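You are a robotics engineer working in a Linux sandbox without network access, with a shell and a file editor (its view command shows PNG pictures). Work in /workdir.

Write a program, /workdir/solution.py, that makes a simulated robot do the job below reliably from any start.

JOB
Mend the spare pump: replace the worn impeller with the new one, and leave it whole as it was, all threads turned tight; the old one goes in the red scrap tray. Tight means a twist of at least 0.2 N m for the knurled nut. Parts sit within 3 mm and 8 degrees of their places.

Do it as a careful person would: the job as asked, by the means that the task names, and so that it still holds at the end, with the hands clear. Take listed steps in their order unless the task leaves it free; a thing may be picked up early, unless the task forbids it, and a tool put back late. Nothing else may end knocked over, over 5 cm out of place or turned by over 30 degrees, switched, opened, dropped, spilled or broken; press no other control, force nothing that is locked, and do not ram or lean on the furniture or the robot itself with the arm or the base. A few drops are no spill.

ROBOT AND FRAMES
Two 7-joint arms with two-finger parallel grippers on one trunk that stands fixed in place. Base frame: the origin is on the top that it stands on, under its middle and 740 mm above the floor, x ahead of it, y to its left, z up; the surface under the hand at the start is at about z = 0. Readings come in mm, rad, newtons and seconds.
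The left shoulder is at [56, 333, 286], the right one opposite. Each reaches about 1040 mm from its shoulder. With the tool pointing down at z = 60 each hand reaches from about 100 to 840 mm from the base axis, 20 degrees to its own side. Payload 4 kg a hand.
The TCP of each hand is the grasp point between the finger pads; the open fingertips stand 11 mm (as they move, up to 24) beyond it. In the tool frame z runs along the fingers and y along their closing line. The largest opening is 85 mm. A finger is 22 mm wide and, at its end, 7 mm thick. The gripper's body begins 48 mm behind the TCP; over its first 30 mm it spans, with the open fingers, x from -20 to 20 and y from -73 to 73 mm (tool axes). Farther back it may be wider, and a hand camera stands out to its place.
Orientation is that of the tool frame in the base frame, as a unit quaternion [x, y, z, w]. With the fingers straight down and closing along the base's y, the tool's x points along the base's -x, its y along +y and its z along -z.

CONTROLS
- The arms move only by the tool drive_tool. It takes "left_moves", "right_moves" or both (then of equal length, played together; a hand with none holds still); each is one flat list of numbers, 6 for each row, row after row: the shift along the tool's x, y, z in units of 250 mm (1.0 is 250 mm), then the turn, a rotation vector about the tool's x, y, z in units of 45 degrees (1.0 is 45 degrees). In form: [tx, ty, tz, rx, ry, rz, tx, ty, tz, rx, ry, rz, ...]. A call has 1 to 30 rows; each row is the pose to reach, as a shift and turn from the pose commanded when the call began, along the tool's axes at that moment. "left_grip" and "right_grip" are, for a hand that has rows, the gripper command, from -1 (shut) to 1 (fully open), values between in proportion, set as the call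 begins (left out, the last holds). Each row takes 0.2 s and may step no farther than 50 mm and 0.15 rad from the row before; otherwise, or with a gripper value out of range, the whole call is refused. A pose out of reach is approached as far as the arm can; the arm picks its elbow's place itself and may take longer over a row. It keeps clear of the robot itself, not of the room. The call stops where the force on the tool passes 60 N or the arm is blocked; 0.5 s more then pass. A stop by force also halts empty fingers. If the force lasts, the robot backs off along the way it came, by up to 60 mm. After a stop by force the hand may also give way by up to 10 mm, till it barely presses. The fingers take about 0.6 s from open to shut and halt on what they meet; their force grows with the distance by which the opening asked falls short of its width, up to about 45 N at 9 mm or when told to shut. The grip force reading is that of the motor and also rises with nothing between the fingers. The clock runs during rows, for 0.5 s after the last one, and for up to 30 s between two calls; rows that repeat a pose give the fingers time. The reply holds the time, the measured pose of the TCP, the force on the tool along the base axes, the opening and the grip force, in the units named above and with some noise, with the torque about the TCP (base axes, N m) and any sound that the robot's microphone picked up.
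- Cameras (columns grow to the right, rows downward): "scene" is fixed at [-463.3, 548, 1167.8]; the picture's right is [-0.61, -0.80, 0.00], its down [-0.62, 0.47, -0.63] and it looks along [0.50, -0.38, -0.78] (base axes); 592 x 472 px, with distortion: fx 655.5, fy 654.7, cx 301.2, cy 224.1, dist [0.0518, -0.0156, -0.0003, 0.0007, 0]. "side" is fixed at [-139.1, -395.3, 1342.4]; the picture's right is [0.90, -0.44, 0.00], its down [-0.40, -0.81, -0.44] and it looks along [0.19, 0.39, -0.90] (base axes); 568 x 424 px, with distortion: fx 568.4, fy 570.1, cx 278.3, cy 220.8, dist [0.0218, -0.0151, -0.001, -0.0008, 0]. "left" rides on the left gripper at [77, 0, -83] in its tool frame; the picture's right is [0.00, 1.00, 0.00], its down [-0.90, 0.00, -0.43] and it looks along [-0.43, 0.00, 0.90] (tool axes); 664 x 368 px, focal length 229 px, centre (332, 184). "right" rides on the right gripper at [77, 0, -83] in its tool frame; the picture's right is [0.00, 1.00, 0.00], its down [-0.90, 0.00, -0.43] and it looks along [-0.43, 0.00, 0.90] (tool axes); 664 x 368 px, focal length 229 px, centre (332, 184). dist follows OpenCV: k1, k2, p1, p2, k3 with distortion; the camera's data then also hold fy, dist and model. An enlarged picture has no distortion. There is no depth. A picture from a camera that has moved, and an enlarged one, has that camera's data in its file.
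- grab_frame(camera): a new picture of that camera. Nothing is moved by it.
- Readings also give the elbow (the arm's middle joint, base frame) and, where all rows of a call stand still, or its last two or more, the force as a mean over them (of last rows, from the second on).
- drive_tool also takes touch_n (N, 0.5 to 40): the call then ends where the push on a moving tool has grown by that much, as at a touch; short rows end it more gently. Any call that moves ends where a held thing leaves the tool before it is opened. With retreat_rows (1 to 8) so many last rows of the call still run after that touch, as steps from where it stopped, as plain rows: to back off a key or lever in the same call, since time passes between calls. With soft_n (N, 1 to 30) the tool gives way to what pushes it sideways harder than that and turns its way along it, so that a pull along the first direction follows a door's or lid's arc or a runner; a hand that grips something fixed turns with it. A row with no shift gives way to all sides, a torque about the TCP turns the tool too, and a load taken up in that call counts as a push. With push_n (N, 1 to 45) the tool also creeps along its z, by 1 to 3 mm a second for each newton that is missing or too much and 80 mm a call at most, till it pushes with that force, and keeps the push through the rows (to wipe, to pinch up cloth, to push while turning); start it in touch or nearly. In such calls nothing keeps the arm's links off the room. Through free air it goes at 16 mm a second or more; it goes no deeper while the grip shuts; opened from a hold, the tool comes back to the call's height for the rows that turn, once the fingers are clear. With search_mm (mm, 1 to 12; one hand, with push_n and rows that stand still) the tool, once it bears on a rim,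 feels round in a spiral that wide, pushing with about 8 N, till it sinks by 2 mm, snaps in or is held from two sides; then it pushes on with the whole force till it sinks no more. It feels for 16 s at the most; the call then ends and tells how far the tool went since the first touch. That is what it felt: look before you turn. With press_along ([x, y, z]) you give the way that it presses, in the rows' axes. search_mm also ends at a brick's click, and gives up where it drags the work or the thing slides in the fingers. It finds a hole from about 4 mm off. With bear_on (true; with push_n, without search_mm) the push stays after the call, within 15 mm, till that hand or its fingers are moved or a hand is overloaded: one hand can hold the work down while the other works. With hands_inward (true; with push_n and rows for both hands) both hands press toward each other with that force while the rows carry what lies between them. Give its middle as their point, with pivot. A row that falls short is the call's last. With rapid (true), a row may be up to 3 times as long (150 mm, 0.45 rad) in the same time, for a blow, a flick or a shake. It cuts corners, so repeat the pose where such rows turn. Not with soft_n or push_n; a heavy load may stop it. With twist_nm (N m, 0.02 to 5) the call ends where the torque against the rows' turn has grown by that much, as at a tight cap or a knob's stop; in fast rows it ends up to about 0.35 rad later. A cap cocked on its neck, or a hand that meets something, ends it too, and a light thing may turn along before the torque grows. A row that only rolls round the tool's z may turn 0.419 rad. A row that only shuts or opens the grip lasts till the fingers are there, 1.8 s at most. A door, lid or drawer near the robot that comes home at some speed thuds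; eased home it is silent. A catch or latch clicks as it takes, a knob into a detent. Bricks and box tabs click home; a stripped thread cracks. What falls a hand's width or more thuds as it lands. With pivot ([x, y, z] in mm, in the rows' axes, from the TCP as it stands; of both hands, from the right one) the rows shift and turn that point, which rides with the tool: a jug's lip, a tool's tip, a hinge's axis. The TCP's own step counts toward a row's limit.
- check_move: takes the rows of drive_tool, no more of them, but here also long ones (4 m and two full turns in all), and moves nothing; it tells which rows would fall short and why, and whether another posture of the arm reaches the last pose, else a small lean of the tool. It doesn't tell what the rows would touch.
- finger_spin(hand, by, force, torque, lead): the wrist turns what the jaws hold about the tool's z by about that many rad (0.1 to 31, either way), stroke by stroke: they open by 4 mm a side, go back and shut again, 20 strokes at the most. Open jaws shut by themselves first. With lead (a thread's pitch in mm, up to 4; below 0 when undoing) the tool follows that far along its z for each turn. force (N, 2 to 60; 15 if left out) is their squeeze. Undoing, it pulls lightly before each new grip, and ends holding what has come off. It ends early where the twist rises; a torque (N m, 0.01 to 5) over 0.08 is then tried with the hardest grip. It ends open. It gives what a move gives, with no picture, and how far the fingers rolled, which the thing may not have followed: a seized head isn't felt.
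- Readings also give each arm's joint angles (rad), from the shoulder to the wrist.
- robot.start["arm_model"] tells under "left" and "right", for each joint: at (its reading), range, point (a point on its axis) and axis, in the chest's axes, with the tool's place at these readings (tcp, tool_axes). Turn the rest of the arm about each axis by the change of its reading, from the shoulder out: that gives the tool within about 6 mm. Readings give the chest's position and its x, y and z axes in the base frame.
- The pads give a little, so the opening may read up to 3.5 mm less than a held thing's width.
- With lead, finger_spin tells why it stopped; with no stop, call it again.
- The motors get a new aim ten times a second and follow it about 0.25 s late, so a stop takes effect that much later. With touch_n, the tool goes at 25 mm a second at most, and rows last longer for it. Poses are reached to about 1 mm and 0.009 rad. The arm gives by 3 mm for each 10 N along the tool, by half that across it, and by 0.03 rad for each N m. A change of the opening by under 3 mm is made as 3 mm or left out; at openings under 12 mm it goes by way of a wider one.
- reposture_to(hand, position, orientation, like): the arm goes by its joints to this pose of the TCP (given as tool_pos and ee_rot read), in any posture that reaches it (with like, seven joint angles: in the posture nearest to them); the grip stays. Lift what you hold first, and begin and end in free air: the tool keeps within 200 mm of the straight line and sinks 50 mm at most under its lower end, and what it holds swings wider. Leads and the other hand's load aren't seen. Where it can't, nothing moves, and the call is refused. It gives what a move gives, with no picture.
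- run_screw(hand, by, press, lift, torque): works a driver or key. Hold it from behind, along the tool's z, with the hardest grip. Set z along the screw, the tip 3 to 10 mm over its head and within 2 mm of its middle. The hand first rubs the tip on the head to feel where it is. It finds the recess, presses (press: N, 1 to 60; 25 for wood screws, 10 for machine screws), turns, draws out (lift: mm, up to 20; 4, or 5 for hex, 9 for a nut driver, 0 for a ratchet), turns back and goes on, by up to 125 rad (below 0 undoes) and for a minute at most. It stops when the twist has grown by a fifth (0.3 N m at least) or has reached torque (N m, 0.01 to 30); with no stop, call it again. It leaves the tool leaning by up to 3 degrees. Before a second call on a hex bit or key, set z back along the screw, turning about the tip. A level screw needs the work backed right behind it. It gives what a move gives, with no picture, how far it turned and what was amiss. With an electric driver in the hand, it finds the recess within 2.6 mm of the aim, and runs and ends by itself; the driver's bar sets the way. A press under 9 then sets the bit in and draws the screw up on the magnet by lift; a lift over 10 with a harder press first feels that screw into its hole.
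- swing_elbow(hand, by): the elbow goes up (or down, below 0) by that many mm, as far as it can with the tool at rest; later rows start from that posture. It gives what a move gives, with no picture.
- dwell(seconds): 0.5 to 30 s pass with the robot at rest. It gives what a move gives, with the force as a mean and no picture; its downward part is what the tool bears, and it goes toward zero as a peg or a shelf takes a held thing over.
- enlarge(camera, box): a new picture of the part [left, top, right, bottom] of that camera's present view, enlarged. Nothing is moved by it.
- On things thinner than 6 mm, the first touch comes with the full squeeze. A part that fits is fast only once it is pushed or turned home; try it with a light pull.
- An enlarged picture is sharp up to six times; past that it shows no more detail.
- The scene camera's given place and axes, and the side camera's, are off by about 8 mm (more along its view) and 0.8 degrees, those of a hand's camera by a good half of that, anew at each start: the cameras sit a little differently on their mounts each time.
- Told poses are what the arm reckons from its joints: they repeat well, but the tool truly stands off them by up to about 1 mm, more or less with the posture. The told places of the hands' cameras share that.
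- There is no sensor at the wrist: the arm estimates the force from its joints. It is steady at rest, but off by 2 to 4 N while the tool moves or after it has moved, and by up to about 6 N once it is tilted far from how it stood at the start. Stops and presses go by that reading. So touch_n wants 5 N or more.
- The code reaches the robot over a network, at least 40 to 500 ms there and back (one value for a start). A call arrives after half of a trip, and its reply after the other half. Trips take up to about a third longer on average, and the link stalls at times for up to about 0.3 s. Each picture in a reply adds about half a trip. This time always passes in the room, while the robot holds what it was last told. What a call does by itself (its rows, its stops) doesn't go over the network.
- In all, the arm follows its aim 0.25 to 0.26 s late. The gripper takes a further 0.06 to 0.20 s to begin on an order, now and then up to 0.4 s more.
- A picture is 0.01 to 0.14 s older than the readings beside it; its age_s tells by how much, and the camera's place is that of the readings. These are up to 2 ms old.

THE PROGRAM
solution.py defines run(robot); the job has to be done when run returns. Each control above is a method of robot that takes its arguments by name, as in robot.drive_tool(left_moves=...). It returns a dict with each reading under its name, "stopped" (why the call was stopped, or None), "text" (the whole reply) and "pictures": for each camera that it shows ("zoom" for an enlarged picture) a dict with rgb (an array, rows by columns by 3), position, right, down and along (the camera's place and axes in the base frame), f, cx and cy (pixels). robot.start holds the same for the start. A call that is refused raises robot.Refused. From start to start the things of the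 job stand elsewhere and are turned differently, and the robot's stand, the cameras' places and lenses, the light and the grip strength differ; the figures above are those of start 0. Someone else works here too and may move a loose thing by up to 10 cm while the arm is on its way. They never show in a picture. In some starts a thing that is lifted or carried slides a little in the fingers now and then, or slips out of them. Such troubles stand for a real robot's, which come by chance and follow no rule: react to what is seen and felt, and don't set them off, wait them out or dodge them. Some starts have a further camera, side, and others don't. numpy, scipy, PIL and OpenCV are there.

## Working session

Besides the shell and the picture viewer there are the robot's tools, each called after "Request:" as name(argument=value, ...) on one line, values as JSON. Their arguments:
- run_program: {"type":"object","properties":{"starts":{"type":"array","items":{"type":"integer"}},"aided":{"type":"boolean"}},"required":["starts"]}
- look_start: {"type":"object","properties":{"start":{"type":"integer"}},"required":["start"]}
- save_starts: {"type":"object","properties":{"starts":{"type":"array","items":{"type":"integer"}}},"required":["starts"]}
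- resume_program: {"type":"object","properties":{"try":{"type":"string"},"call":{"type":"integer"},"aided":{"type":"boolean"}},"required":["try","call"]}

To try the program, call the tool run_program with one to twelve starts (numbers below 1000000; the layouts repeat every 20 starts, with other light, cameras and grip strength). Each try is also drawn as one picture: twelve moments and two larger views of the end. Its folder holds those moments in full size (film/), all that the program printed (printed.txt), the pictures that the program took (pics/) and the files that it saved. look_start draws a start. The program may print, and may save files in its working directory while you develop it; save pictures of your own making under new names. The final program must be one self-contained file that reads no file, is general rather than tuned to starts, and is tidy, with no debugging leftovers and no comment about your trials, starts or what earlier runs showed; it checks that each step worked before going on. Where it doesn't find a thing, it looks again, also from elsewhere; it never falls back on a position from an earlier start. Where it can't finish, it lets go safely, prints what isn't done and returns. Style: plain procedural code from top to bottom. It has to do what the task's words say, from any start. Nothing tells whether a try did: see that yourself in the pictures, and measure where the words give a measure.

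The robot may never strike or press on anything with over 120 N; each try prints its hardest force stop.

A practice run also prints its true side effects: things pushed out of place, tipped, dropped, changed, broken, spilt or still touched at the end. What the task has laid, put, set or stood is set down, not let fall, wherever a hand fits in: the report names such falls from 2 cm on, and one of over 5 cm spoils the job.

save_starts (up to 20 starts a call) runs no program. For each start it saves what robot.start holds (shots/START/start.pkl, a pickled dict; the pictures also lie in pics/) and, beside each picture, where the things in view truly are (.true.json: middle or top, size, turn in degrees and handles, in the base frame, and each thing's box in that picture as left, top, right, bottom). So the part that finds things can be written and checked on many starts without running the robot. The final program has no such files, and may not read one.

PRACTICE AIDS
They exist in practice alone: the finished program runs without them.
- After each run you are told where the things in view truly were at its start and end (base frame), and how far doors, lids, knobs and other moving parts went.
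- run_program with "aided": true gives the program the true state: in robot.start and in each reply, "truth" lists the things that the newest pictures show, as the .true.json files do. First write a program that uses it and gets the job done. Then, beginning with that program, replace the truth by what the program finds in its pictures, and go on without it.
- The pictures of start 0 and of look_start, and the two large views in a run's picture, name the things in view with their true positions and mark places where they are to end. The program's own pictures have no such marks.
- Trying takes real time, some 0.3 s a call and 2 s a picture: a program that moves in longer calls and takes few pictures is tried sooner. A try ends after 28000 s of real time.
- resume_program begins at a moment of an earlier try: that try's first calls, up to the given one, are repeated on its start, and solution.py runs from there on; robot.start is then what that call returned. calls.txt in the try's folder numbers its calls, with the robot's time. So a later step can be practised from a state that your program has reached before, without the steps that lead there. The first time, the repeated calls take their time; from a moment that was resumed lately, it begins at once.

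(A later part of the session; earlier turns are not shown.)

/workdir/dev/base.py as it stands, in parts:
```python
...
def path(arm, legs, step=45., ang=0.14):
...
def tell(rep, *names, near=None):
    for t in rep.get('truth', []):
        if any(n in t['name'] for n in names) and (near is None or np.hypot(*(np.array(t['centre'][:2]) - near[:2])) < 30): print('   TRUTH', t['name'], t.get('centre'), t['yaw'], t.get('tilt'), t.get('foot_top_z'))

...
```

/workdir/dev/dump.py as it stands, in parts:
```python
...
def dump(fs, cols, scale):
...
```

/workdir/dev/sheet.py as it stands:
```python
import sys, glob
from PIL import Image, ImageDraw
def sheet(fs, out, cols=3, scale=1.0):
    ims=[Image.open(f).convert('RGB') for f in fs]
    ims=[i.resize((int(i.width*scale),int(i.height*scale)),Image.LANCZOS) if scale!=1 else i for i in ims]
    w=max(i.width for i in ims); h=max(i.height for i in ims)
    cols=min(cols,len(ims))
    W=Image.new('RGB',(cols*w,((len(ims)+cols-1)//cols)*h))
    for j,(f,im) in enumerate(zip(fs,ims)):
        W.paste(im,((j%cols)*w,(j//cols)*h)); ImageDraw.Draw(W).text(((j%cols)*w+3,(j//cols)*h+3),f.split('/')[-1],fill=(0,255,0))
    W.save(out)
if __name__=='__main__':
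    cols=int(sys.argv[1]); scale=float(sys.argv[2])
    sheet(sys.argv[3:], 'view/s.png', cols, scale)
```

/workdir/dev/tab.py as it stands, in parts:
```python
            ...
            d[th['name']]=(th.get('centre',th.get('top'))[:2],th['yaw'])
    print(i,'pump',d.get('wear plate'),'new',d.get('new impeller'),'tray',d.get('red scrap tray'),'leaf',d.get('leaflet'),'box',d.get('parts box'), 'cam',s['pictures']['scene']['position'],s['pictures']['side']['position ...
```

View /workdir/view/s.png

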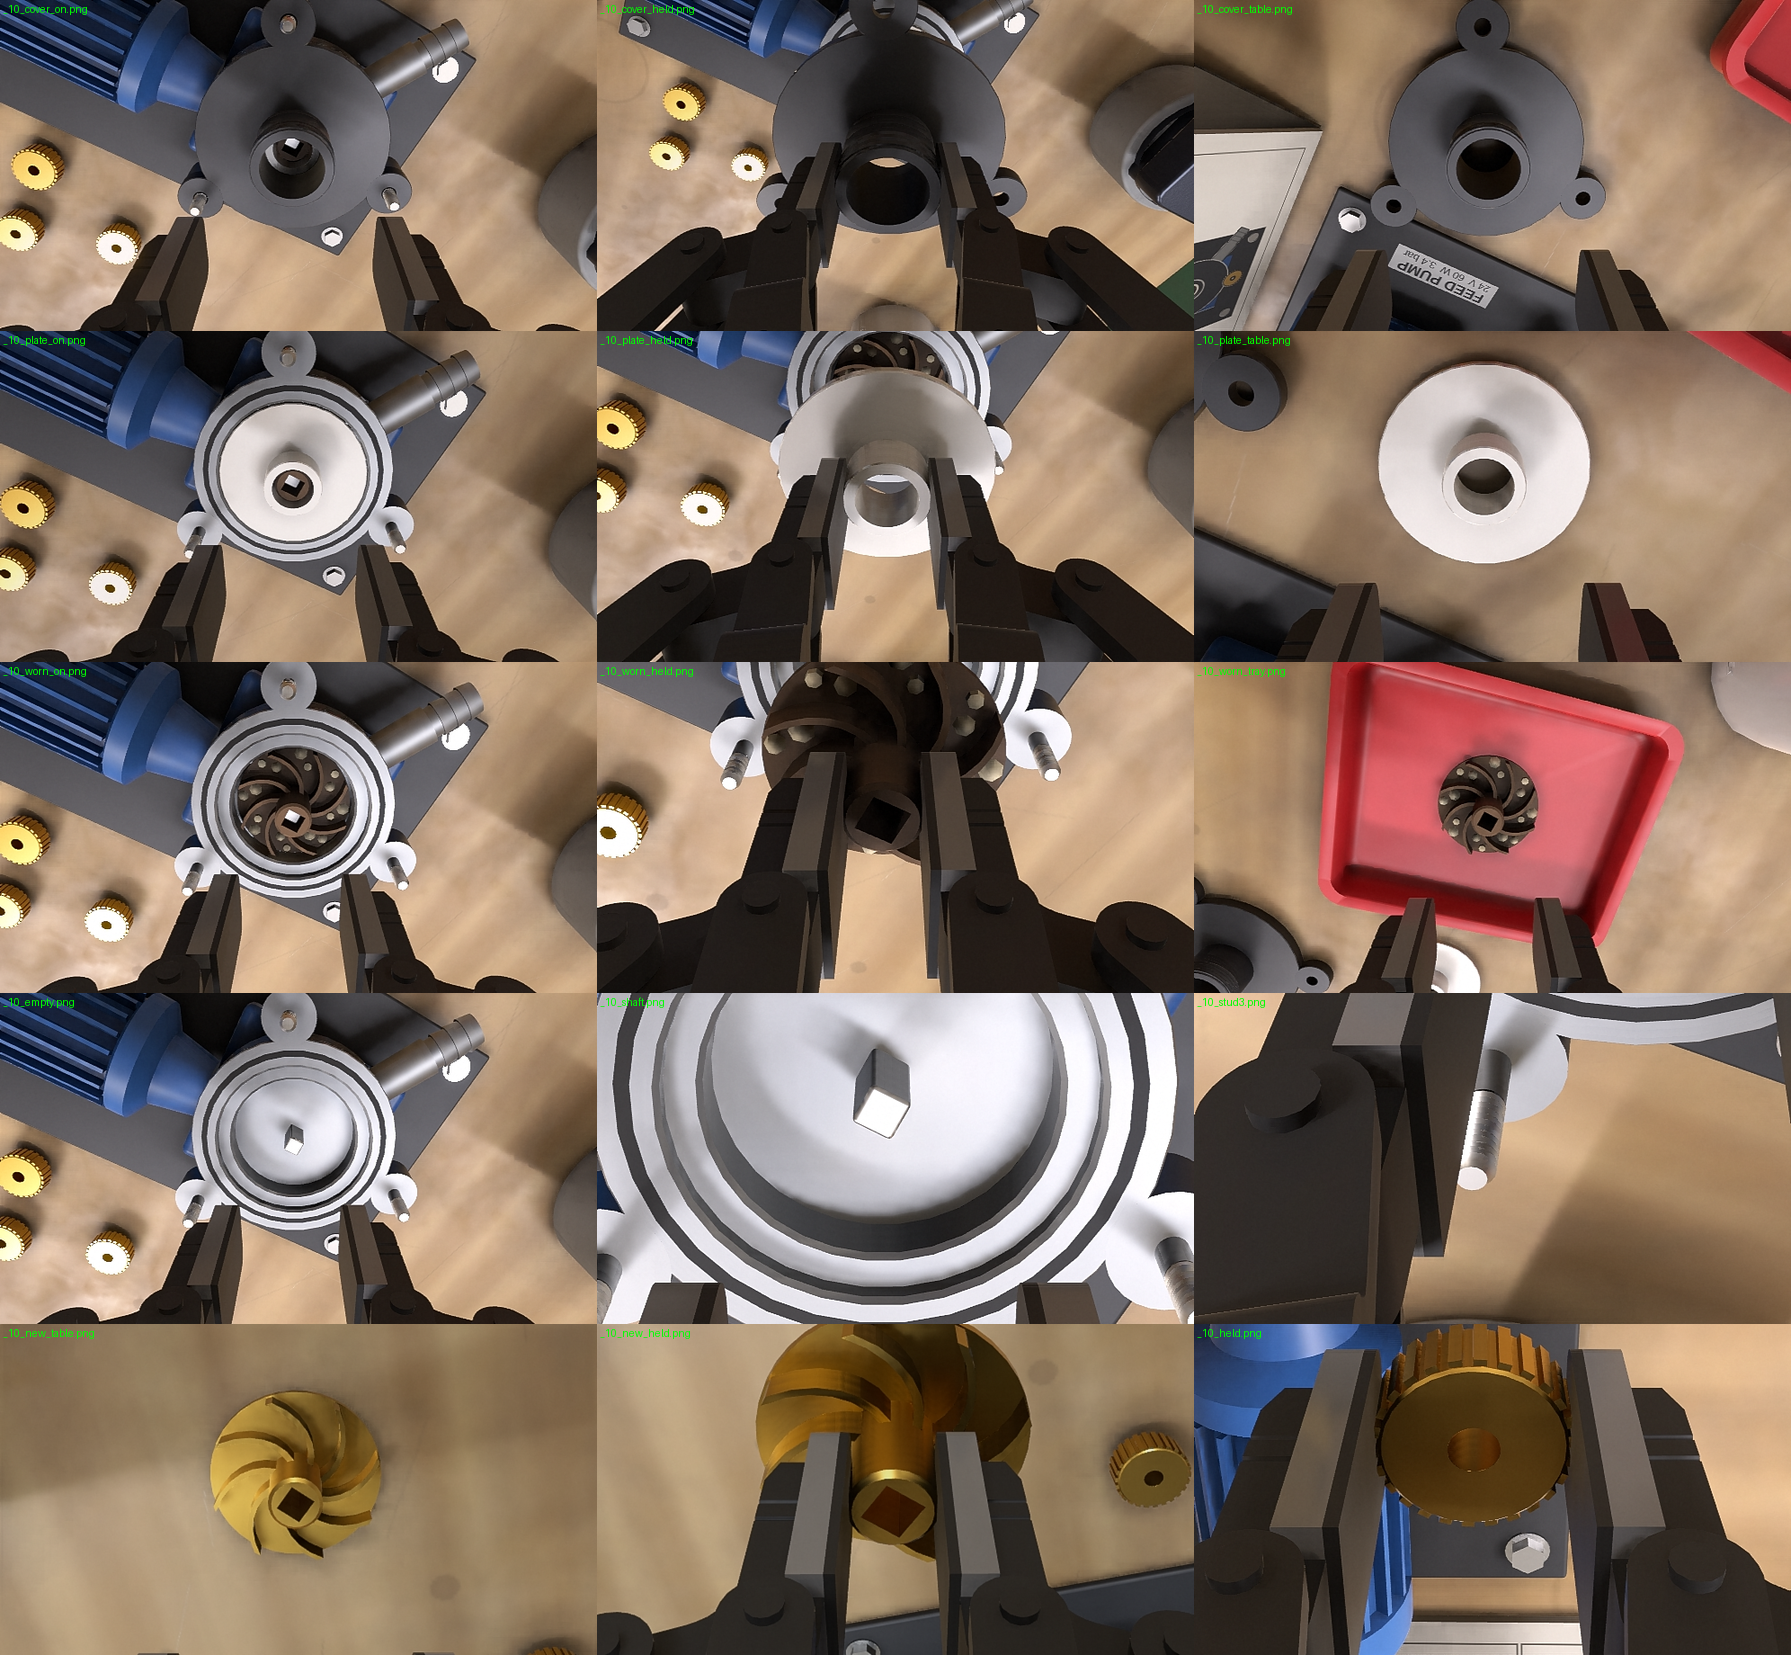

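```bash
cd /workdir && python3 - <<'EOF'
import pickle, numpy as np
from scipy.spatial.transform import Rotation as Rot
for i in (0,3,7):
    s=pickle.load(open(f'shots/{i}/start.pkl','rb'))
    for h in ('left','right'):
        pic=s['pictures'][h]; R=Rot.from_quat(s[h+'_ee_rot']).as_matrix()
        A=np.array([pic['right'],pic['down'],pic['along']]).T
        print(i,h,s[h+'_tool_pos'],s[h+'_ee_rot'],R.T@(pic['position']-s[h+'_tool_pos']),np.round(R.T@A,4).T.tolist())
print(s['arm_model']['left'])
EOF
cat runs/014_start10/calls.txt | cut -c1-200 | head -20; python3 dev/sheet.py 5 0.6 shots/{0,1,2,3,4,5,6,7,8,9,10,11,12,13,14,15,16,17,18,19}/pics/000_side.png
```

```text
0 left [435.6, 325.6, 366.2] [0.0, 1.0, -0.003, 0.001] [ 7.59326465e+01 -2.06057939e-03 -8.37535265e+01] [[0.0, 1.0, -0.0005], [-0.902, -0.0003, -0.4319], [-0.4319, 0.0005, 0.902]]
0 right [455.0, -66.5, 291.1] [-0.001, 1.0, -0.001, 0.001] [ 76.93645589  -0.10971737 -81.95382674] [[-0.0007, 1.0, -0.0003], [-0.9023, -0.0007, -0.4311], [-0.4311, -0.0001, 0.9023]]
3 left [477.1, 260.9, 317.5] [0.0, 1.0, 0.0, 0.0] [ 76.3  -0.9 -83.6] [[-0.0003, 1.0, -0.0012], [-0.9019, -0.0007, -0.4318], [-0.4318, 0.001, 0.9019]]
3 right [447.9, -103.9, 293.1] [0.0, 1.0, 0.0, 0.0] [ 77.1   0.  -81.5] [[0.0009, 1.0, -0.0006], [-0.9023, 0.0005, -0.4312], [-0.4312, 0.0009, 0.9023]]
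7 left [397.1, 484.4, 373.4] [0.0, 1.0, -0.001, -0.001] [ 76.16764566  -1.16764566 -83.74566471] [[-0.0016, 1.0, -0.0001], [-0.9025, -0.0015, -0.4307], [-0.4307, -0.0006, 0.9025]]
7 right [374.6, 31.9, 361.0] [0.0, 1.0, 0.0, 0.0] [ 77.1   0.1 -81.3] [[-0.001, 1.0, 0.0008], [-0.9024, -0.0006, -0.431], [-0.431, -0.0012, 0.9024]]
{'at': [-0.04625, 0.13631, 0.4585, 1.50901, -0.06074, 1.51215, -2.63649], 'range': [[-3.05433, 3.05433], [-2.19911, 2.19911], [-3.05433, 3.05433], [0.03491, 2.53073], [-3.05433, 3.05433], [-2.04204, 2.04204], [-3.05433, 3.05433]], 'point': [[60.0, 330.0, -128.3], [59.8, 335.4, 0.0], [88.0, 343.1, 208.5], [119.6, 338.8, 416.5], [304.8, 433.8, 403.5], [397.4, 484.8, 397.1], [397.3, 484.4, 229.7]], 'axis': [[0.0, 0.0, -1.0], [-0.0462, 0.9989, 0.0], [0.1358, 0.0063, 0.9907], [-0.4795, 0.8755, 0.0602], [0.8737, 0.4827, -0.0604], [-0.4836, 0.8753, -0.0004], [-0.0014, -0.0012, -1.0]], 'slides': [False, False, False, False, False, False, False], 'tcp': [397.1, 484.3, 87.6], 'tool_axes': [[-1.0, 0.0004, 0.0014], [0.0004, 1.0, -0.0012], [-0.0014, -0.0012, -1.0]]}
1 1.8 s drive_tool
2 11.4 s reposture_to
3 13.2 s drive_tool
4 21.5 s reposture_to
5 21.6 s grab_frame
6 26.1 s reposture_to
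7 26.2 s enlarge
8 26.5 s enlarge
9 34.5 s reposture_to
10 34.6 s enlarge
11 41.6 s reposture_to
12 41.8 s enlarge
13 48.7 s reposture_to
14 48.9 s enlarge
15 51.4 s reposture_to
16 51.5 s enlarge
17 57.7 s reposture_to
18 57.9 s enlarge
19 63.4 s reposture_to
20 63.6 s enlarge
```

View /workdir/view/s.png

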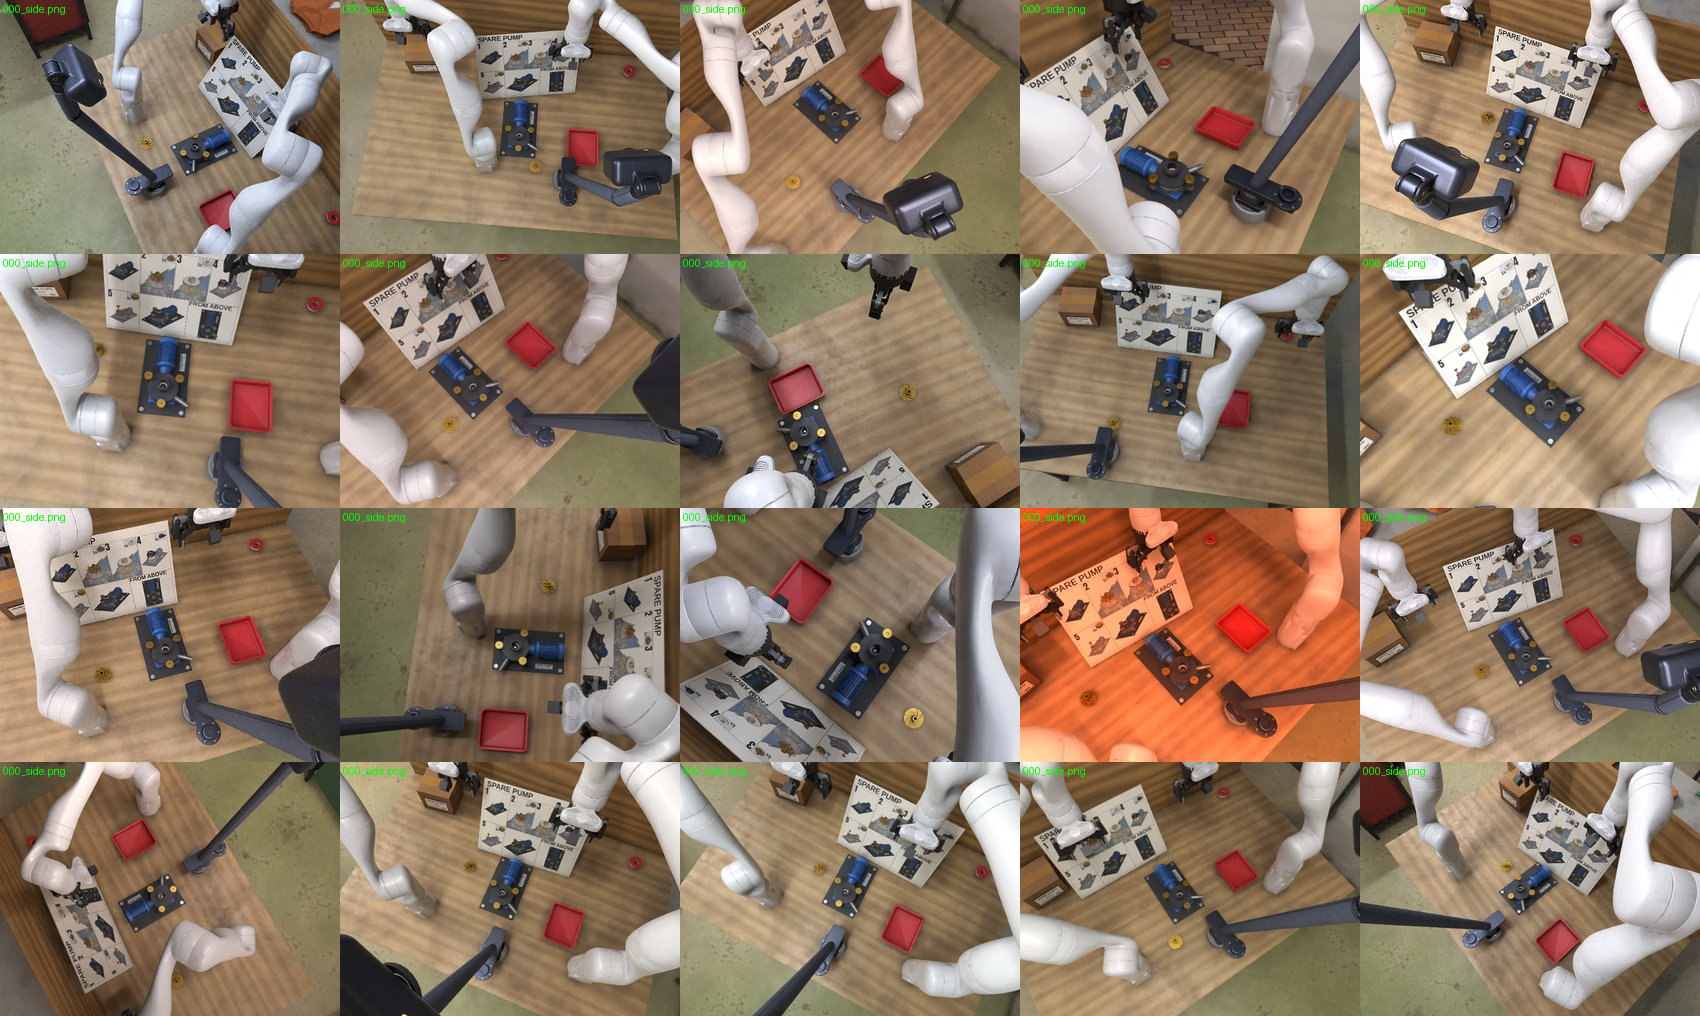

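```bash
cd /workdir && cat > dev/vis.py <<'EOF'
import numpy as np, cv2, pickle
from types import SimpleNamespace
from scipy.spatial.transform import Rotation as Rot
from scipy.optimize import least_squares
from scipy.ndimage import map_coordinates

def wrap(a, period=2 * np.pi):
    return (a + period / 2) % period - period / 2

def spun(yaw):
    return Rot.from_euler('z', yaw).as_matrix()

def ring(r, z, at=(0, 0), n=None):
    a = np.linspace(0, 2 * np.pi, n or int(24 + 1.5 * r), endpoint=False)
    return np.c_[at[0] + r * np.cos(a), at[1] + r * np.sin(a), np.full(len(a), z), np.cos(a), np.sin(a), 0 * a]

def square(half, z, n=8):
    side = np.c_[np.full(n, half), np.linspace(-.75, .75, n) * half, np.full(n, z), np.ones(n), np.zeros((n, 2))]
    return np.vstack([placed(side, [0, 0, 0, k * np.pi / 2]) for k in range(4)])

def placed(edges, pose):
    R = spun(pose[3])
    return np.c_[edges[:, :3] @ R.T + pose[:3], edges[:, 3:] @ R.T]

def make_view(pic, mount=np.zeros(6)):
    v = SimpleNamespace(rgb=pic['rgb'], f=pic['f'], centre=np.array([pic['cx'], pic['cy']]),
                        told=(np.array(pic['position'], float), np.array([pic['right'], pic['down'], pic['along']], float).T))
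    v.tone = cv2.GaussianBlur(np.sqrt(v.rgb.astype(np.float32) + 6), (0, 0), 0.9)
    return mounted(v, mount)

def mounted(v, mount):
    v.at, v.axes = v.told[0] + v.told[1] @ mount[:3], v.told[1] @ Rot.from_rotvec(mount[3:]).as_matrix()
    return v

def project(v, P):
    c = (P - v.at) @ v.axes
    return v.centre + v.f * c[..., :2] / np.maximum(c[..., 2:], 1e-3)

def on_level(v, px, z):
    d = np.concatenate([(px - v.centre) / v.f, np.ones(np.shape(px)[:-1] + (1,))], -1) @ v.axes.T
    return v.at + d * (z - v.at[2]) / d[..., 2:]

def sample(v, img, P):
    px = (project(v, P) - .5).astype(np.float32)
    return cv2.remap(img, px[..., 0], px[..., 1], cv2.INTER_LINEAR, borderMode=cv2.BORDER_REPLICATE)

def in_picture(v, P):
    px = project(v, P)
    return ((px > 2) & (px < np.array(v.rgb.shape[1::-1]) - 2)).all(-1)

def grid(centre, n, step, z):
    x, y = np.meshgrid(np.arange(-n, n + 1) * step + centre[0], np.arange(-n, n + 1) * step + centre[1], indexing='ij')
    return np.dstack([x, y, np.full(x.shape, z)])

def pixel_mm(v, P):
    return np.linalg.norm(np.asarray(P[:3]) - v.at) / v.f

def edge_field(v, P, step, eps=.12):
    blur = step / pixel_mm(v, P[len(P) // 2, len(P) // 2]) * .6
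    top = sample(v, cv2.GaussianBlur(v.tone, (0, 0), blur), P)
    g = cv2.Scharr(top, -1, 0, 1) / 32 + 1j * cv2.Scharr(top, -1, 1, 0) / 32
    field = (g * g).mean(2)
    return field / (np.abs(field) + eps ** 2) * in_picture(v, P)

def search(v, edges, guess, reach, step, yaws=(0.,), top=1):
    n, m = int(reach / step), int(np.hypot(*edges[:, :2].T).max() / step) + 2
    fields = {z: edge_field(v, grid(guess, n + m, step, guess[2] + z), step) for z in np.unique(edges[:, 2])}
    scores = np.zeros((len(yaws), 2 * n + 1, 2 * n + 1))
    for score, yaw in zip(scores, yaws):
        for (x, y, _, nx, ny, _), z in zip(placed(edges, [0, 0, 0, yaw]), edges[:, 2]):
            i, j = m + round(x / step), m + round(y / step)
            score += (fields[z][i:i + 2 * n + 1, j:j + 2 * n + 1] * (nx - 1j * ny) ** 2).real / len(edges)
    best, out = scores.max(0), []
    for _ in range(top):
        i, j = np.unravel_index(best.argmax(), best.shape)
        out.append((best[i, j], np.array([guess[0] + (i - n) * step, guess[1] + (j - n) * step, guess[2], yaws[scores[:, i, j].argmax()]])))
        k = max(2, m // 2)
        best[max(i - k, 0):i + k + 1, max(j - k, 0):j + k + 1] = -1
    return out

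def refine(v, edges, pose, step, stiff=(0, 0, 100, .5), debug=None):
    pose, start, px = np.array(pose, float), np.array(pose, float), pixel_mm(v, pose)
    for window in (1.5 * step + 2 * px, step + 2 * px, .3 + 1.5 * px, .2 + 1.5 * px):
        E = placed(edges, pose)
        t = np.linspace(-1, 1, 41) * window * 1.5
        P = E[:, None, :3] + t[:, None] * E[:, None, 3:]
        d = .7 * px * E[:, None, 3:]
        slope = np.linalg.norm(sample(v, v.tone, P + d) - sample(v, v.tone, P - d), axis=2)
        peak = np.zeros_like(slope)
        peak[:, 1:-1] = slope[:, 1:-1] * (slope[:, 1:-1] >= np.maximum(slope[:, :-2], slope[:, 2:]))
        k = (np.sqrt(peak) * np.exp(-.5 * (t / window) ** 2)).argmax(1)
        rows = np.arange(len(E))
        strength = peak[rows, k]
        weight = strength / (strength + .3) * in_picture(v, E[:, :3])
        found = P[rows, k]
        rays = (found - v.at) / (found[:, 2:] - v.at[2])
        def misfit(q):
            F = placed(edges, q)
            gap = ((v.at + rays * (F[:, 2:3] - v.at[2]) - F[:, :3]) * F[:, 3:]).sum(1)
            return np.r_[gap * weight, (q - start) * stiff]
        pose = least_squares(misfit, pose, loss='cauchy', f_scale=window / 4).x
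    gap = misfit(pose)[:len(E)] / np.maximum(weight, 1e-3)
    if debug is not None: debug.update(found=found, gap=gap, weight=weight)
    return pose, float((weight * (np.abs(gap) < .2 + .7 * px)).mean())

def load(f, mount=np.zeros(6)):
    r = pickle.load(open(f, 'rb'))
    v = make_view(r['pictures'].get('zoom') or list(r['pictures'].values())[0], mount)
    v.truth = r.get('truth', [])
    return v

def draw(v, Es, scale=1):
    im = cv2.resize(v.rgb, None, fx=scale, fy=scale, interpolation=cv2.INTER_CUBIC).copy()
    for E in Es:
        for p in project(v, E[:, :3]) * scale - .5:
            if np.abs(p).max() < 5000: cv2.circle(im, tuple(np.round(p * 16).astype(int)), 12, (0, 255, 0), -1, cv2.LINE_AA, 4)
    return im

def show(ims, cols=3, out='view/s.png'):
    h = max(i.shape[0] for i in ims); w = max(i.shape[1] for i in ims)
    W = np.zeros((-(-len(ims) // cols) * h, min(cols, len(ims)) * w, 3), np.uint8)
    for k, i in enumerate(ims):
        if i.ndim == 2: i = np.dstack([i] * 3)
        W[k // cols * h:k // cols * h + i.shape[0], k % cols * w:k % cols * w + i.shape[1]] = i
    cv2.imwrite(out, W[..., ::-1])
EOF
cat > dev/t_cal.py <<'EOF'
import sys, glob, time; sys.path.insert(0,'dev')
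from vis import *
np.set_printoptions(precision=2, suppress=True, linewidth=200)
NUT=np.vstack([ring(12.5,15),ring(3.3,15)])
def studs(pump): return [np.array([pump[0]+54*np.cos(pump[2]+a),pump[1]+54*np.sin(pump[2]+a),56.]) for a in np.radians([60,180,300])]
mounts={}
for st in (10,1,2,7,9,11,17,3):
  for h in ('left','right'):
    V=[load(f) for f in sorted(glob.glob(f'runs/014_start{st}/cal_{h}_*.pkl'))]
    T=[t for t in V[0].truth if t['name']=='wear plate'][0]
    pump0=np.array([*T['centre'][:2],np.radians(T['yaw']+90)])
    obs=[];sc=[]
    for v in V:
        for k,s in enumerate(studs(pump0)):
            step=max(.5,pixel_mm(v,s))
            (s0,p),=search(v,NUT,s,14,step)
            p,q=refine(v,NUT,p,step); sc.append((s0,q))
            obs.append((v,k,project(v,p[:3]+[0,0,15])))
    def res(x):
        S=studs(x[6:])
        return np.r_[np.concatenate([(on_level(mounted(v,x[:6]),px,71.)[:2]-S[k][:2]) for v,k,px in obs]), x[:3]/5*.2, x[3:6]/.008*.2]
    r=least_squares(res,np.r_[np.zeros(6),pump0],loss='soft_l1',f_scale=.3)
    e=r.fun[:-6]
    mounts[st,h]=r.x[:6]
    print(st,h,len(V),'t',r.x[:3],'r',np.degrees(r.x[3:6]),'pump err',r.x[6:8]-pump0[:2],np.degrees(r.x[8]-pump0[2]).round(2),'rms %.2f max %.2f'%(e.std(),abs(e).max()),'score',np.min(sc,0),np.mean(sc,0))
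pickle.dump(mounts,open('dev/mounts.pkl','wb'))
EOF
time python3 dev/t_cal.py
```

```text
10 left 7 t [2.26 4.98 1.23] r [-0.12  0.24  0.06] pump err [-0.68 -0.79] -0.17 rms 0.15 max 0.42 score [0.52 0.74] [0.67 0.78]
10 right 7 t [ 0.22 -0.8  -9.12] r [-0.41  0.2   0.11] pump err [-0.05 -0.69] 0.03 rms 0.12 max 0.35 score [0.61 0.57] [0.75 0.76]
1 left 3 t [ 5.6  -0.76  7.77] r [0.22 0.34 0.08] pump err [-0.53 -1.07] 0.17 rms 0.21 max 0.44 score [0.64 0.65] [0.69 0.73]
1 right 7 t [-3.    3.2  -0.98] r [-0.46 -0.02  0.  ] pump err [-0.33 -0.25] 0.06 rms 0.11 max 0.27 score [0.63 0.74] [0.73 0.81]
2 left 7 t [ 0.31  3.24 -8.2 ] r [ 0.23 -0.05 -0.04] pump err [0.31 0.51] -0.1 rms 0.14 max 0.38 score [0.63 0.59] [0.76 0.77]
2 right 7 t [0.87 2.78 7.2 ] r [ 0.06 -0.    0.  ] pump err [-0.09 -0.4 ] -0.44 rms 0.23 max 0.76 score [0.65 0.57] [0.7  0.74]
7 left 7 t [-0.22 -1.16  3.82] r [-0.09  0.27  0.12] pump err [-0.51 -0.19] -0.19 rms 0.25 max 0.76 score [0.62 0.62] [0.69 0.74]
7 right 7 t [  3.5   -0.79 -10.88] r [ 0.1  -0.25 -0.11] pump err [-0.38  0.37] -0.39 rms 0.10 max 0.19 score [0.66 0.53] [0.76 0.78]
9 left 7 t [0.77 2.53 3.78] r [-0.18 -0.17 -0.07] pump err [-0.44  1.  ] -0.19 rms 0.30 max 0.92 score [0.63 0.63] [0.71 0.72]
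9 right 7 t [-2.58  1.96 -7.45] r [-0.07 -0.05  0.04] pump err [0.31 0.68] -0.06 rms 0.11 max 0.30 score [0.61 0.58] [0.77 0.77]
11 left 3 t [-0.99 -2.23  4.62] r [-0.08  0.2   0.11] pump err [-0.07  0.64] -0.21 rms 0.31 max 0.68 score [0.68 0.62] [0.74 0.69]
11 right 7 t [-0.74  0.02 -2.42] r [-0.11  0.04  0.03] pump err [0.32 0.25] 0.14 rms 0.23 max 1.05 score [0.69 0.59] [0.78 0.77]
17 left 7 t [-1.98  1.48 -3.52] r [ 0.1  -0.33 -0.13] pump err [1.46 1.37] -0.12 rms 0.17 max 0.40 score [0.53 0.74] [0.69 0.81]
17 right 7 t [-4.03 -2.5   2.16] r [-0.11  0.3   0.19] pump err [-0.57  0.24] -0.16 rms 0.28 max 0.76 score [0.56 0.61] [0.69 0.73]
3 left 7 t [-1.46 -0.54 10.1 ] r [-0.24  0.18  0.09] pump err [ 1.25 -0.89] 0.29 rms 0.23 max 1.02 score [0.61 0.54] [0.69 0.73]
3 right 7 t [ 0.59 -1.39 -2.24] r [-0.42  0.27  0.12] pump err [0.12 0.15] -0.1 rms 0.12 max 0.24 score [0.5  0.73] [0.67 0.8 ]
real	0m7.375s
user	0m7.431s
sys	0m0.100s
```

```bash
cd /workdir && cat > dev/t_rect.py <<'EOF'
import sys, glob, time; sys.path.insert(0,'dev')
from vis import *
M=pickle.load(open('dev/mounts.pkl','rb'))
def rect(f,h,name,z,half,near=None,gamma=.6):
    v=load(f,M[10,h])
    T=[t for t in v.truth if t['name']==name and (near is None or np.hypot(*(np.array(t['centre'][:2])-near))<20)][0]
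    c=np.array(T['centre'][:2])+([-.68,-.79] if h=='left' else [-.05,-.69])
    if name=='pump cover': c=c+10*np.array([np.cos(np.radians(T['yaw']+90)),np.sin(np.radians(T['yaw']+90))])
    n=240; step=half/n
    im=sample(v,v.rgb,grid(c,n,step,T['foot_top_z'][0]+z)); im=(255*(im/255.)**gamma).astype(np.uint8)
    for k in range(-int(half),int(half)+1):
        L=8 if k%10==0 else 5 if k%5==0 else 2
        p=int(round(n+k/step))
        cv2.line(im,(p,n-L),(p,n+L),(0,255,0),1); cv2.line(im,(n-L,p),(n+L,p),(0,255,0),1)
    cv2.putText(im,'%s z%g yaw %g'%(f.split('/')[-1],z,T['yaw']),(3,14),0,.5,(0,255,0))
    return im
R='runs/009_start10/'
show([rect('runs/014_start10/cal_left_4.pkl','left','knurled nut',15,16,near=[156,50]),
 rect('runs/006_start10/held.pkl','left','knurled nut',15,16,near=[237,97]) if 0 else rect('runs/014_start10/cal_left_3.pkl','left','knurled nut',15,16,near=[237,97]),
 rect(R+'cover_table.pkl','left','pump cover',8,70), rect(R+'cover_table.pkl','left','pump cover',36,24),
 rect(R+'plate_table.pkl','left','wear plate',2,40), rect(R+'plate_table.pkl','left','wear plate',18,18),
 rect('runs/010_start10/new_table2.pkl','right','new impeller',2,32), rect('runs/010_start10/new_table2.pkl','right','new impeller',26,12),
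 rect(R+'worn_on.pkl','left','worn impeller',10,32),rect(R+'worn_on.pkl','left','worn impeller',26,12),rect('runs/010_start10/new_table2.pkl','right','new impeller',10,32),rect(R+'cover_on.pkl','left','pump cover',8,70),
 ],4)
EOF
python3 dev/t_rect.py
```

```text
(no output)
```

View /workdir/view/s.png

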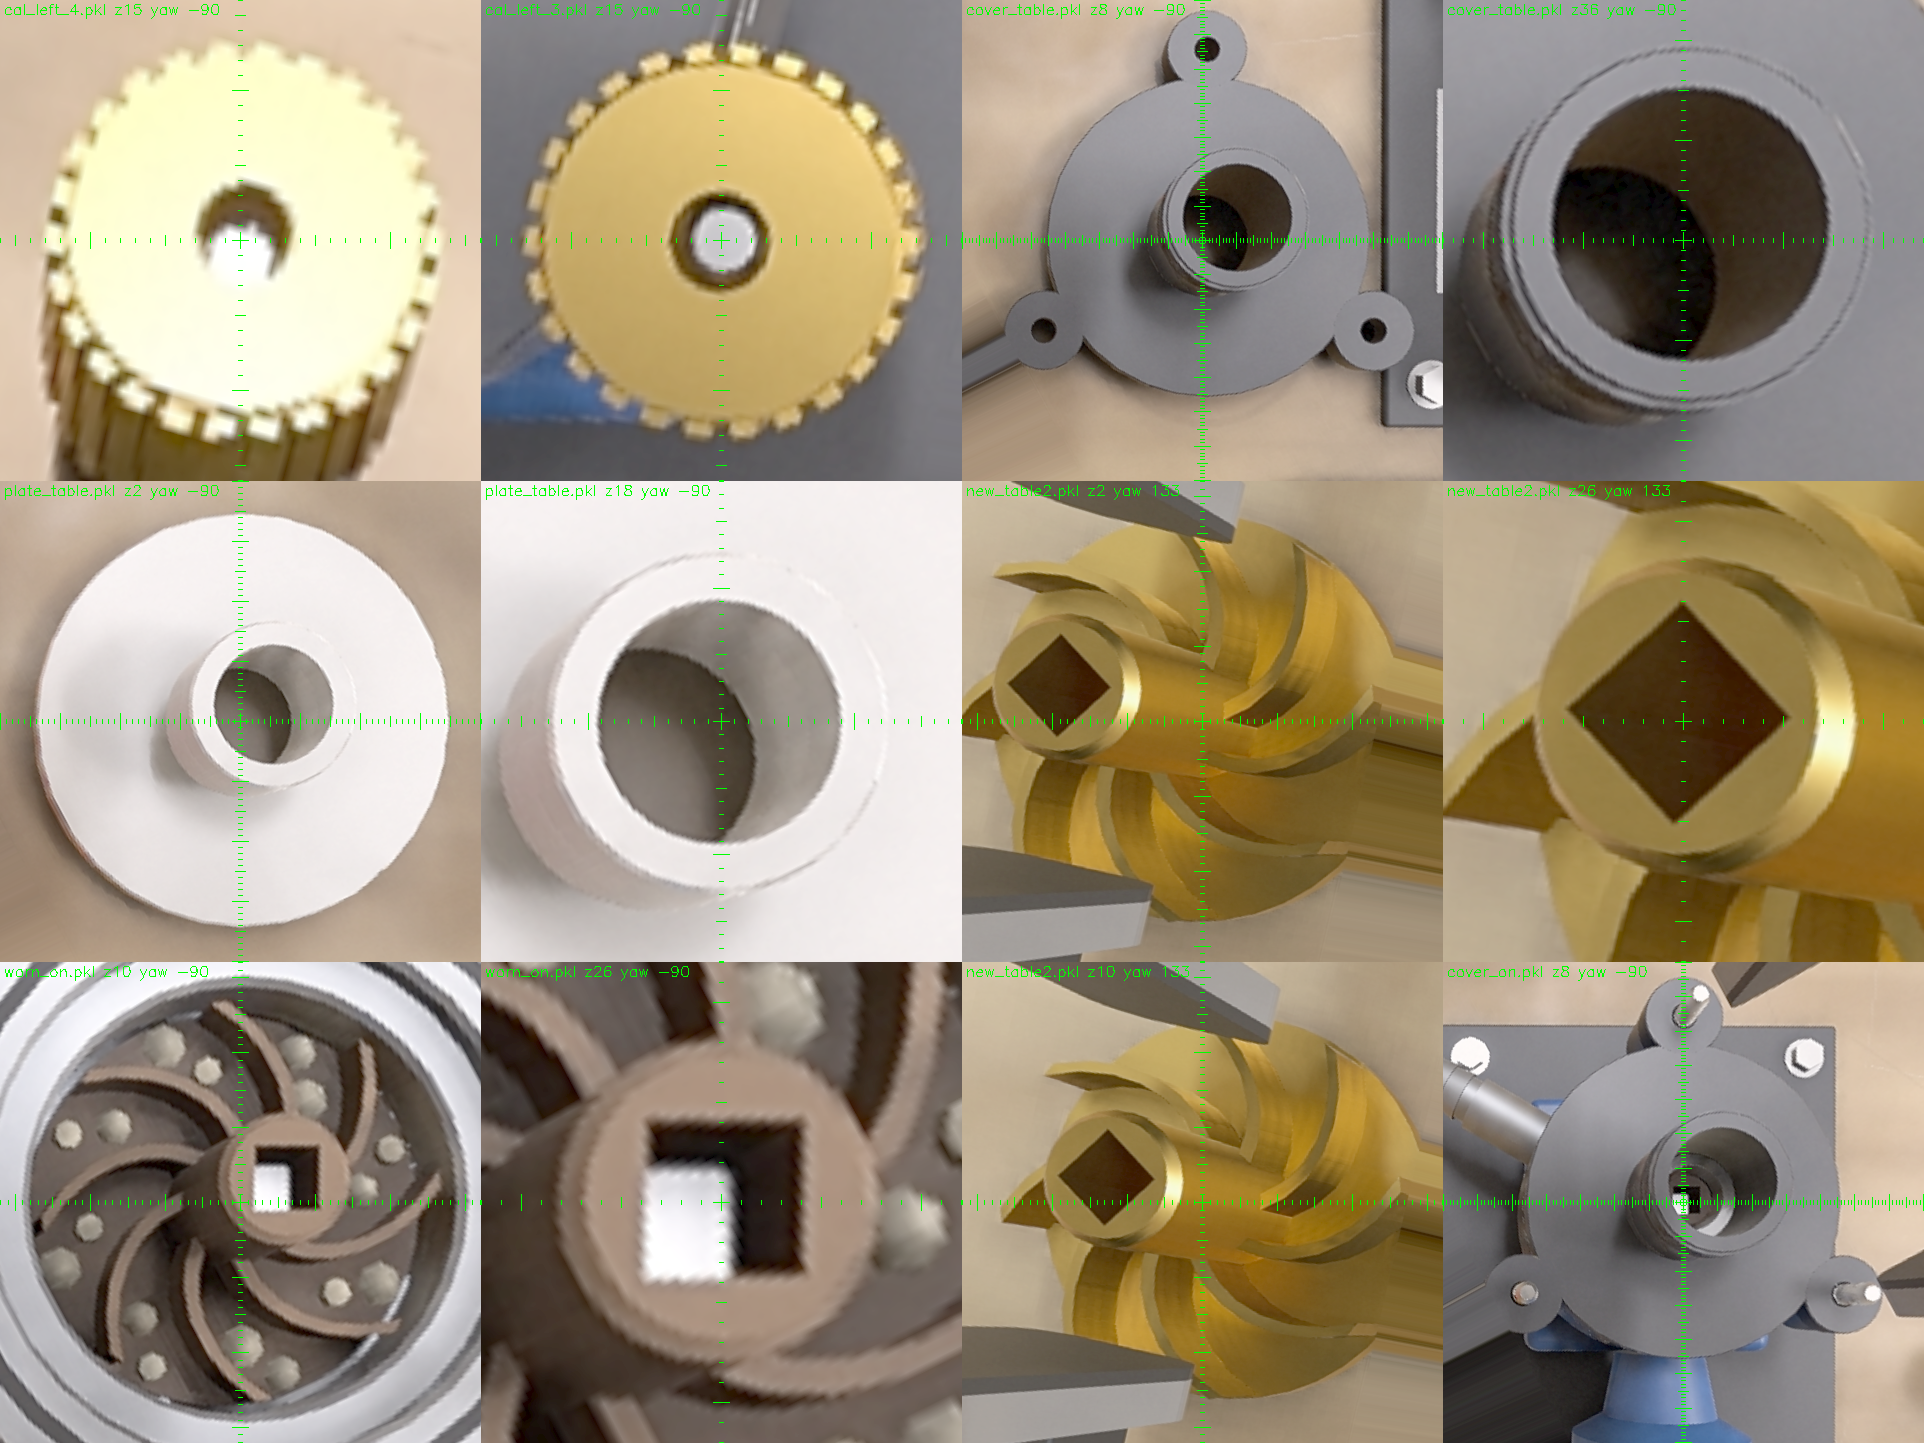

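```bash
cd /workdir && cat > dev/t_cal.py <<'EOF'
import sys, glob, time; sys.path.insert(0,'dev')
from vis import *
np.set_printoptions(precision=2, suppress=True, linewidth=200)
def studs(pump): return [np.array([pump[0]+54*np.cos(pump[2]+a),pump[1]+54*np.sin(pump[2]+a),56.]) for a in np.radians([60,180,300])]
data={(st,h):[load(f) for f in sorted(glob.glob(f'runs/014_start{st}/cal_{h}_*.pkl'))] for st in (10,1,2,7,9,11,17,3) for h in ('left','right')}
def trial(NUT,FINE,verbose=False):
  mounts={};R=[];X=[]
  for (st,h),V in data.items():
    T=[t for t in V[0].truth if t['name']=='wear plate'][0]
    pump0=np.array([*T['centre'][:2],np.radians(T['yaw']+90)])
    obs=[];sc=[]
    m=np.zeros(6); pump=pump0
    for it in range(2):
      obs=[];sc=[]
      for v in V:
        mounted(v,m)
        for k,s in enumerate(studs(pump)):
            step=max(.4,pixel_mm(v,s))
            (s0,p),=search(v,NUT,s,14 if it==0 else 2,step)
            p,q=refine(v,FINE,p,step); sc.append((s0,q))
            obs.append((v,k,project(v,p[:3]+[0,0,15])))
      def res(x):
        S=studs(x[6:])
        return np.r_[np.concatenate([(on_level(mounted(v,x[:6]),px,71.)[:2]-S[k][:2]) for v,k,px in obs]), x[:3]/[4,4,8]*.15, x[3:6]/.008*.15]
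      r=least_squares(res,np.r_[np.zeros(6),pump0],loss='soft_l1',f_scale=.3)
      m=r.x[:6]; pump=r.x[6:]
    e=r.fun[:-6]; R.append(e.std()); X.append(abs(e).max())
    mounts[st,h]=r.x[:6]
    if verbose: print(st,h,len(V),'t',r.x[:3],'r',np.degrees(r.x[3:6]),'pump err',r.x[6:8]-pump0[:2],np.degrees(r.x[8]-pump0[2]).round(2),'rms %.2f max %.2f'%(e.std(),abs(e).max()),'score',np.min(sc,0),np.mean(sc,0))
  print('mean rms %.3f max %.2f meanmax %.2f'%(np.mean(R),max(X),np.mean(X)))
  return mounts
A=np.vstack([ring(12.5,15),ring(3.2,15)])
B=np.vstack([ring(11.8,15),ring(13,14.4),ring(3.2,15)])
C=np.vstack([ring(11.8,15),ring(13,14.4),ring(3.2,15,n=60)])
D=ring(3.2,15)
E=np.vstack([ring(11.8,15),ring(3.2,15,n=40)])
F=np.vstack([ring(13,14.4),ring(3.2,15,n=40)])
if __name__=='__main__':
  for a,b in ((A,A),(B,B),(C,C),(C,D),(E,E),(F,F)): trial(a,b)
EOF
time python3 dev/t_cal.py
```

```text
mean rms 0.266 max 1.04 meanmax 0.82
mean rms 0.149 max 0.68 meanmax 0.43
mean rms 0.131 max 0.73 meanmax 0.38
mean rms 0.114 max 0.52 meanmax 0.29
mean rms 0.139 max 0.75 meanmax 0.40
mean rms 0.115 max 0.64 meanmax 0.30
real	1m30.199s
user	1m29.816s
sys	0m0.465s
```

```bash
cd /workdir && cat > dev/t_map.py <<'EOF'
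import sys, glob, time; sys.path.insert(0,'dev')
from vis import *
np.set_printoptions(precision=2, suppress=True, linewidth=200)
def tint(rgb, wood):
    rel=np.log(rgb+8.)-np.log(wood+8.)
    return rel.mean(-1), rel[...,0]-rel[...,1], rel[...,1]-rel[...,2]
ims=[]
for st in map(int,sys.argv[1:]):
    row=[]
    for h in ('left','right'):
        v=load(f'runs/014_start{st}/survey_{h}.pkl')
        P=grid([350,0],200,3.5,0.)[80:320]
        top=sample(v,cv2.GaussianBlur(v.rgb,(0,0),.8),P).astype(np.float32); ok=in_picture(v,P)
        near=ok&(np.hypot(*(P[...,:2]-[280,v.at[1]]).transpose(2,0,1))<250)
        c=np.log(top[near]+8); c=np.c_[c[:,0]-c[:,1],c[:,1]-c[:,2]]
        H,xe,ye=np.histogram2d(*c.T,bins=[np.arange(-.5,2,.02)]*2); H=cv2.GaussianBlur(H,(0,0),1.5)
        i,j=np.unravel_index(H.argmax(),H.shape)
        wood=np.median(top[near][np.hypot(c[:,0]-xe[i]-.01,c[:,1]-ye[j]-.01)<.06],0)
        L,a,b=tint(top,wood)
        lg=np.log(top+8); g=np.sqrt((cv2.Scharr(lg,-1,0,1)**2+cv2.Scharr(lg,-1,1,0)**2).mean(2))/32
        print(st,h,wood)
        im=np.dstack([128+a*600,128+0*a,128+b*400]).clip(0,255).astype(np.uint8)*ok[...,None]
        row+=[(top*ok[...,None]).astype(np.uint8)[::-1,::-1],im[::-1,::-1]]
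        m=np.dstack([(np.hypot(a/.12,b/.2)>1)*255,(g>.06)*255,(np.abs(L)>.9)*255]).astype(np.uint8); m[~ok]=90
        row.append(m[::-1,::-1])
    ims+=row
show(ims,6)
EOF
python3 dev/t_map.py 10 1 2 7 9 11 17 3
```

```text
10 left [222. 184. 148.]
10 right [164. 139. 106.]
1 left [151. 131.  99.]
1 right [147. 119.  87.]
2 left [175. 145. 114.]
2 right [170. 141. 109.]
7 left [192. 160. 131.]
7 right [140.  109.5  80. ]
9 left [184. 159. 129.]
9 right [170. 147. 116.]
11 left [168. 134. 100.]
11 right [144. 121.  93.]
17 left [192. 167. 133.]
17 right [168. 153. 118.]
3 left [185. 152. 118.]
3 right [158. 127.  94.]
```

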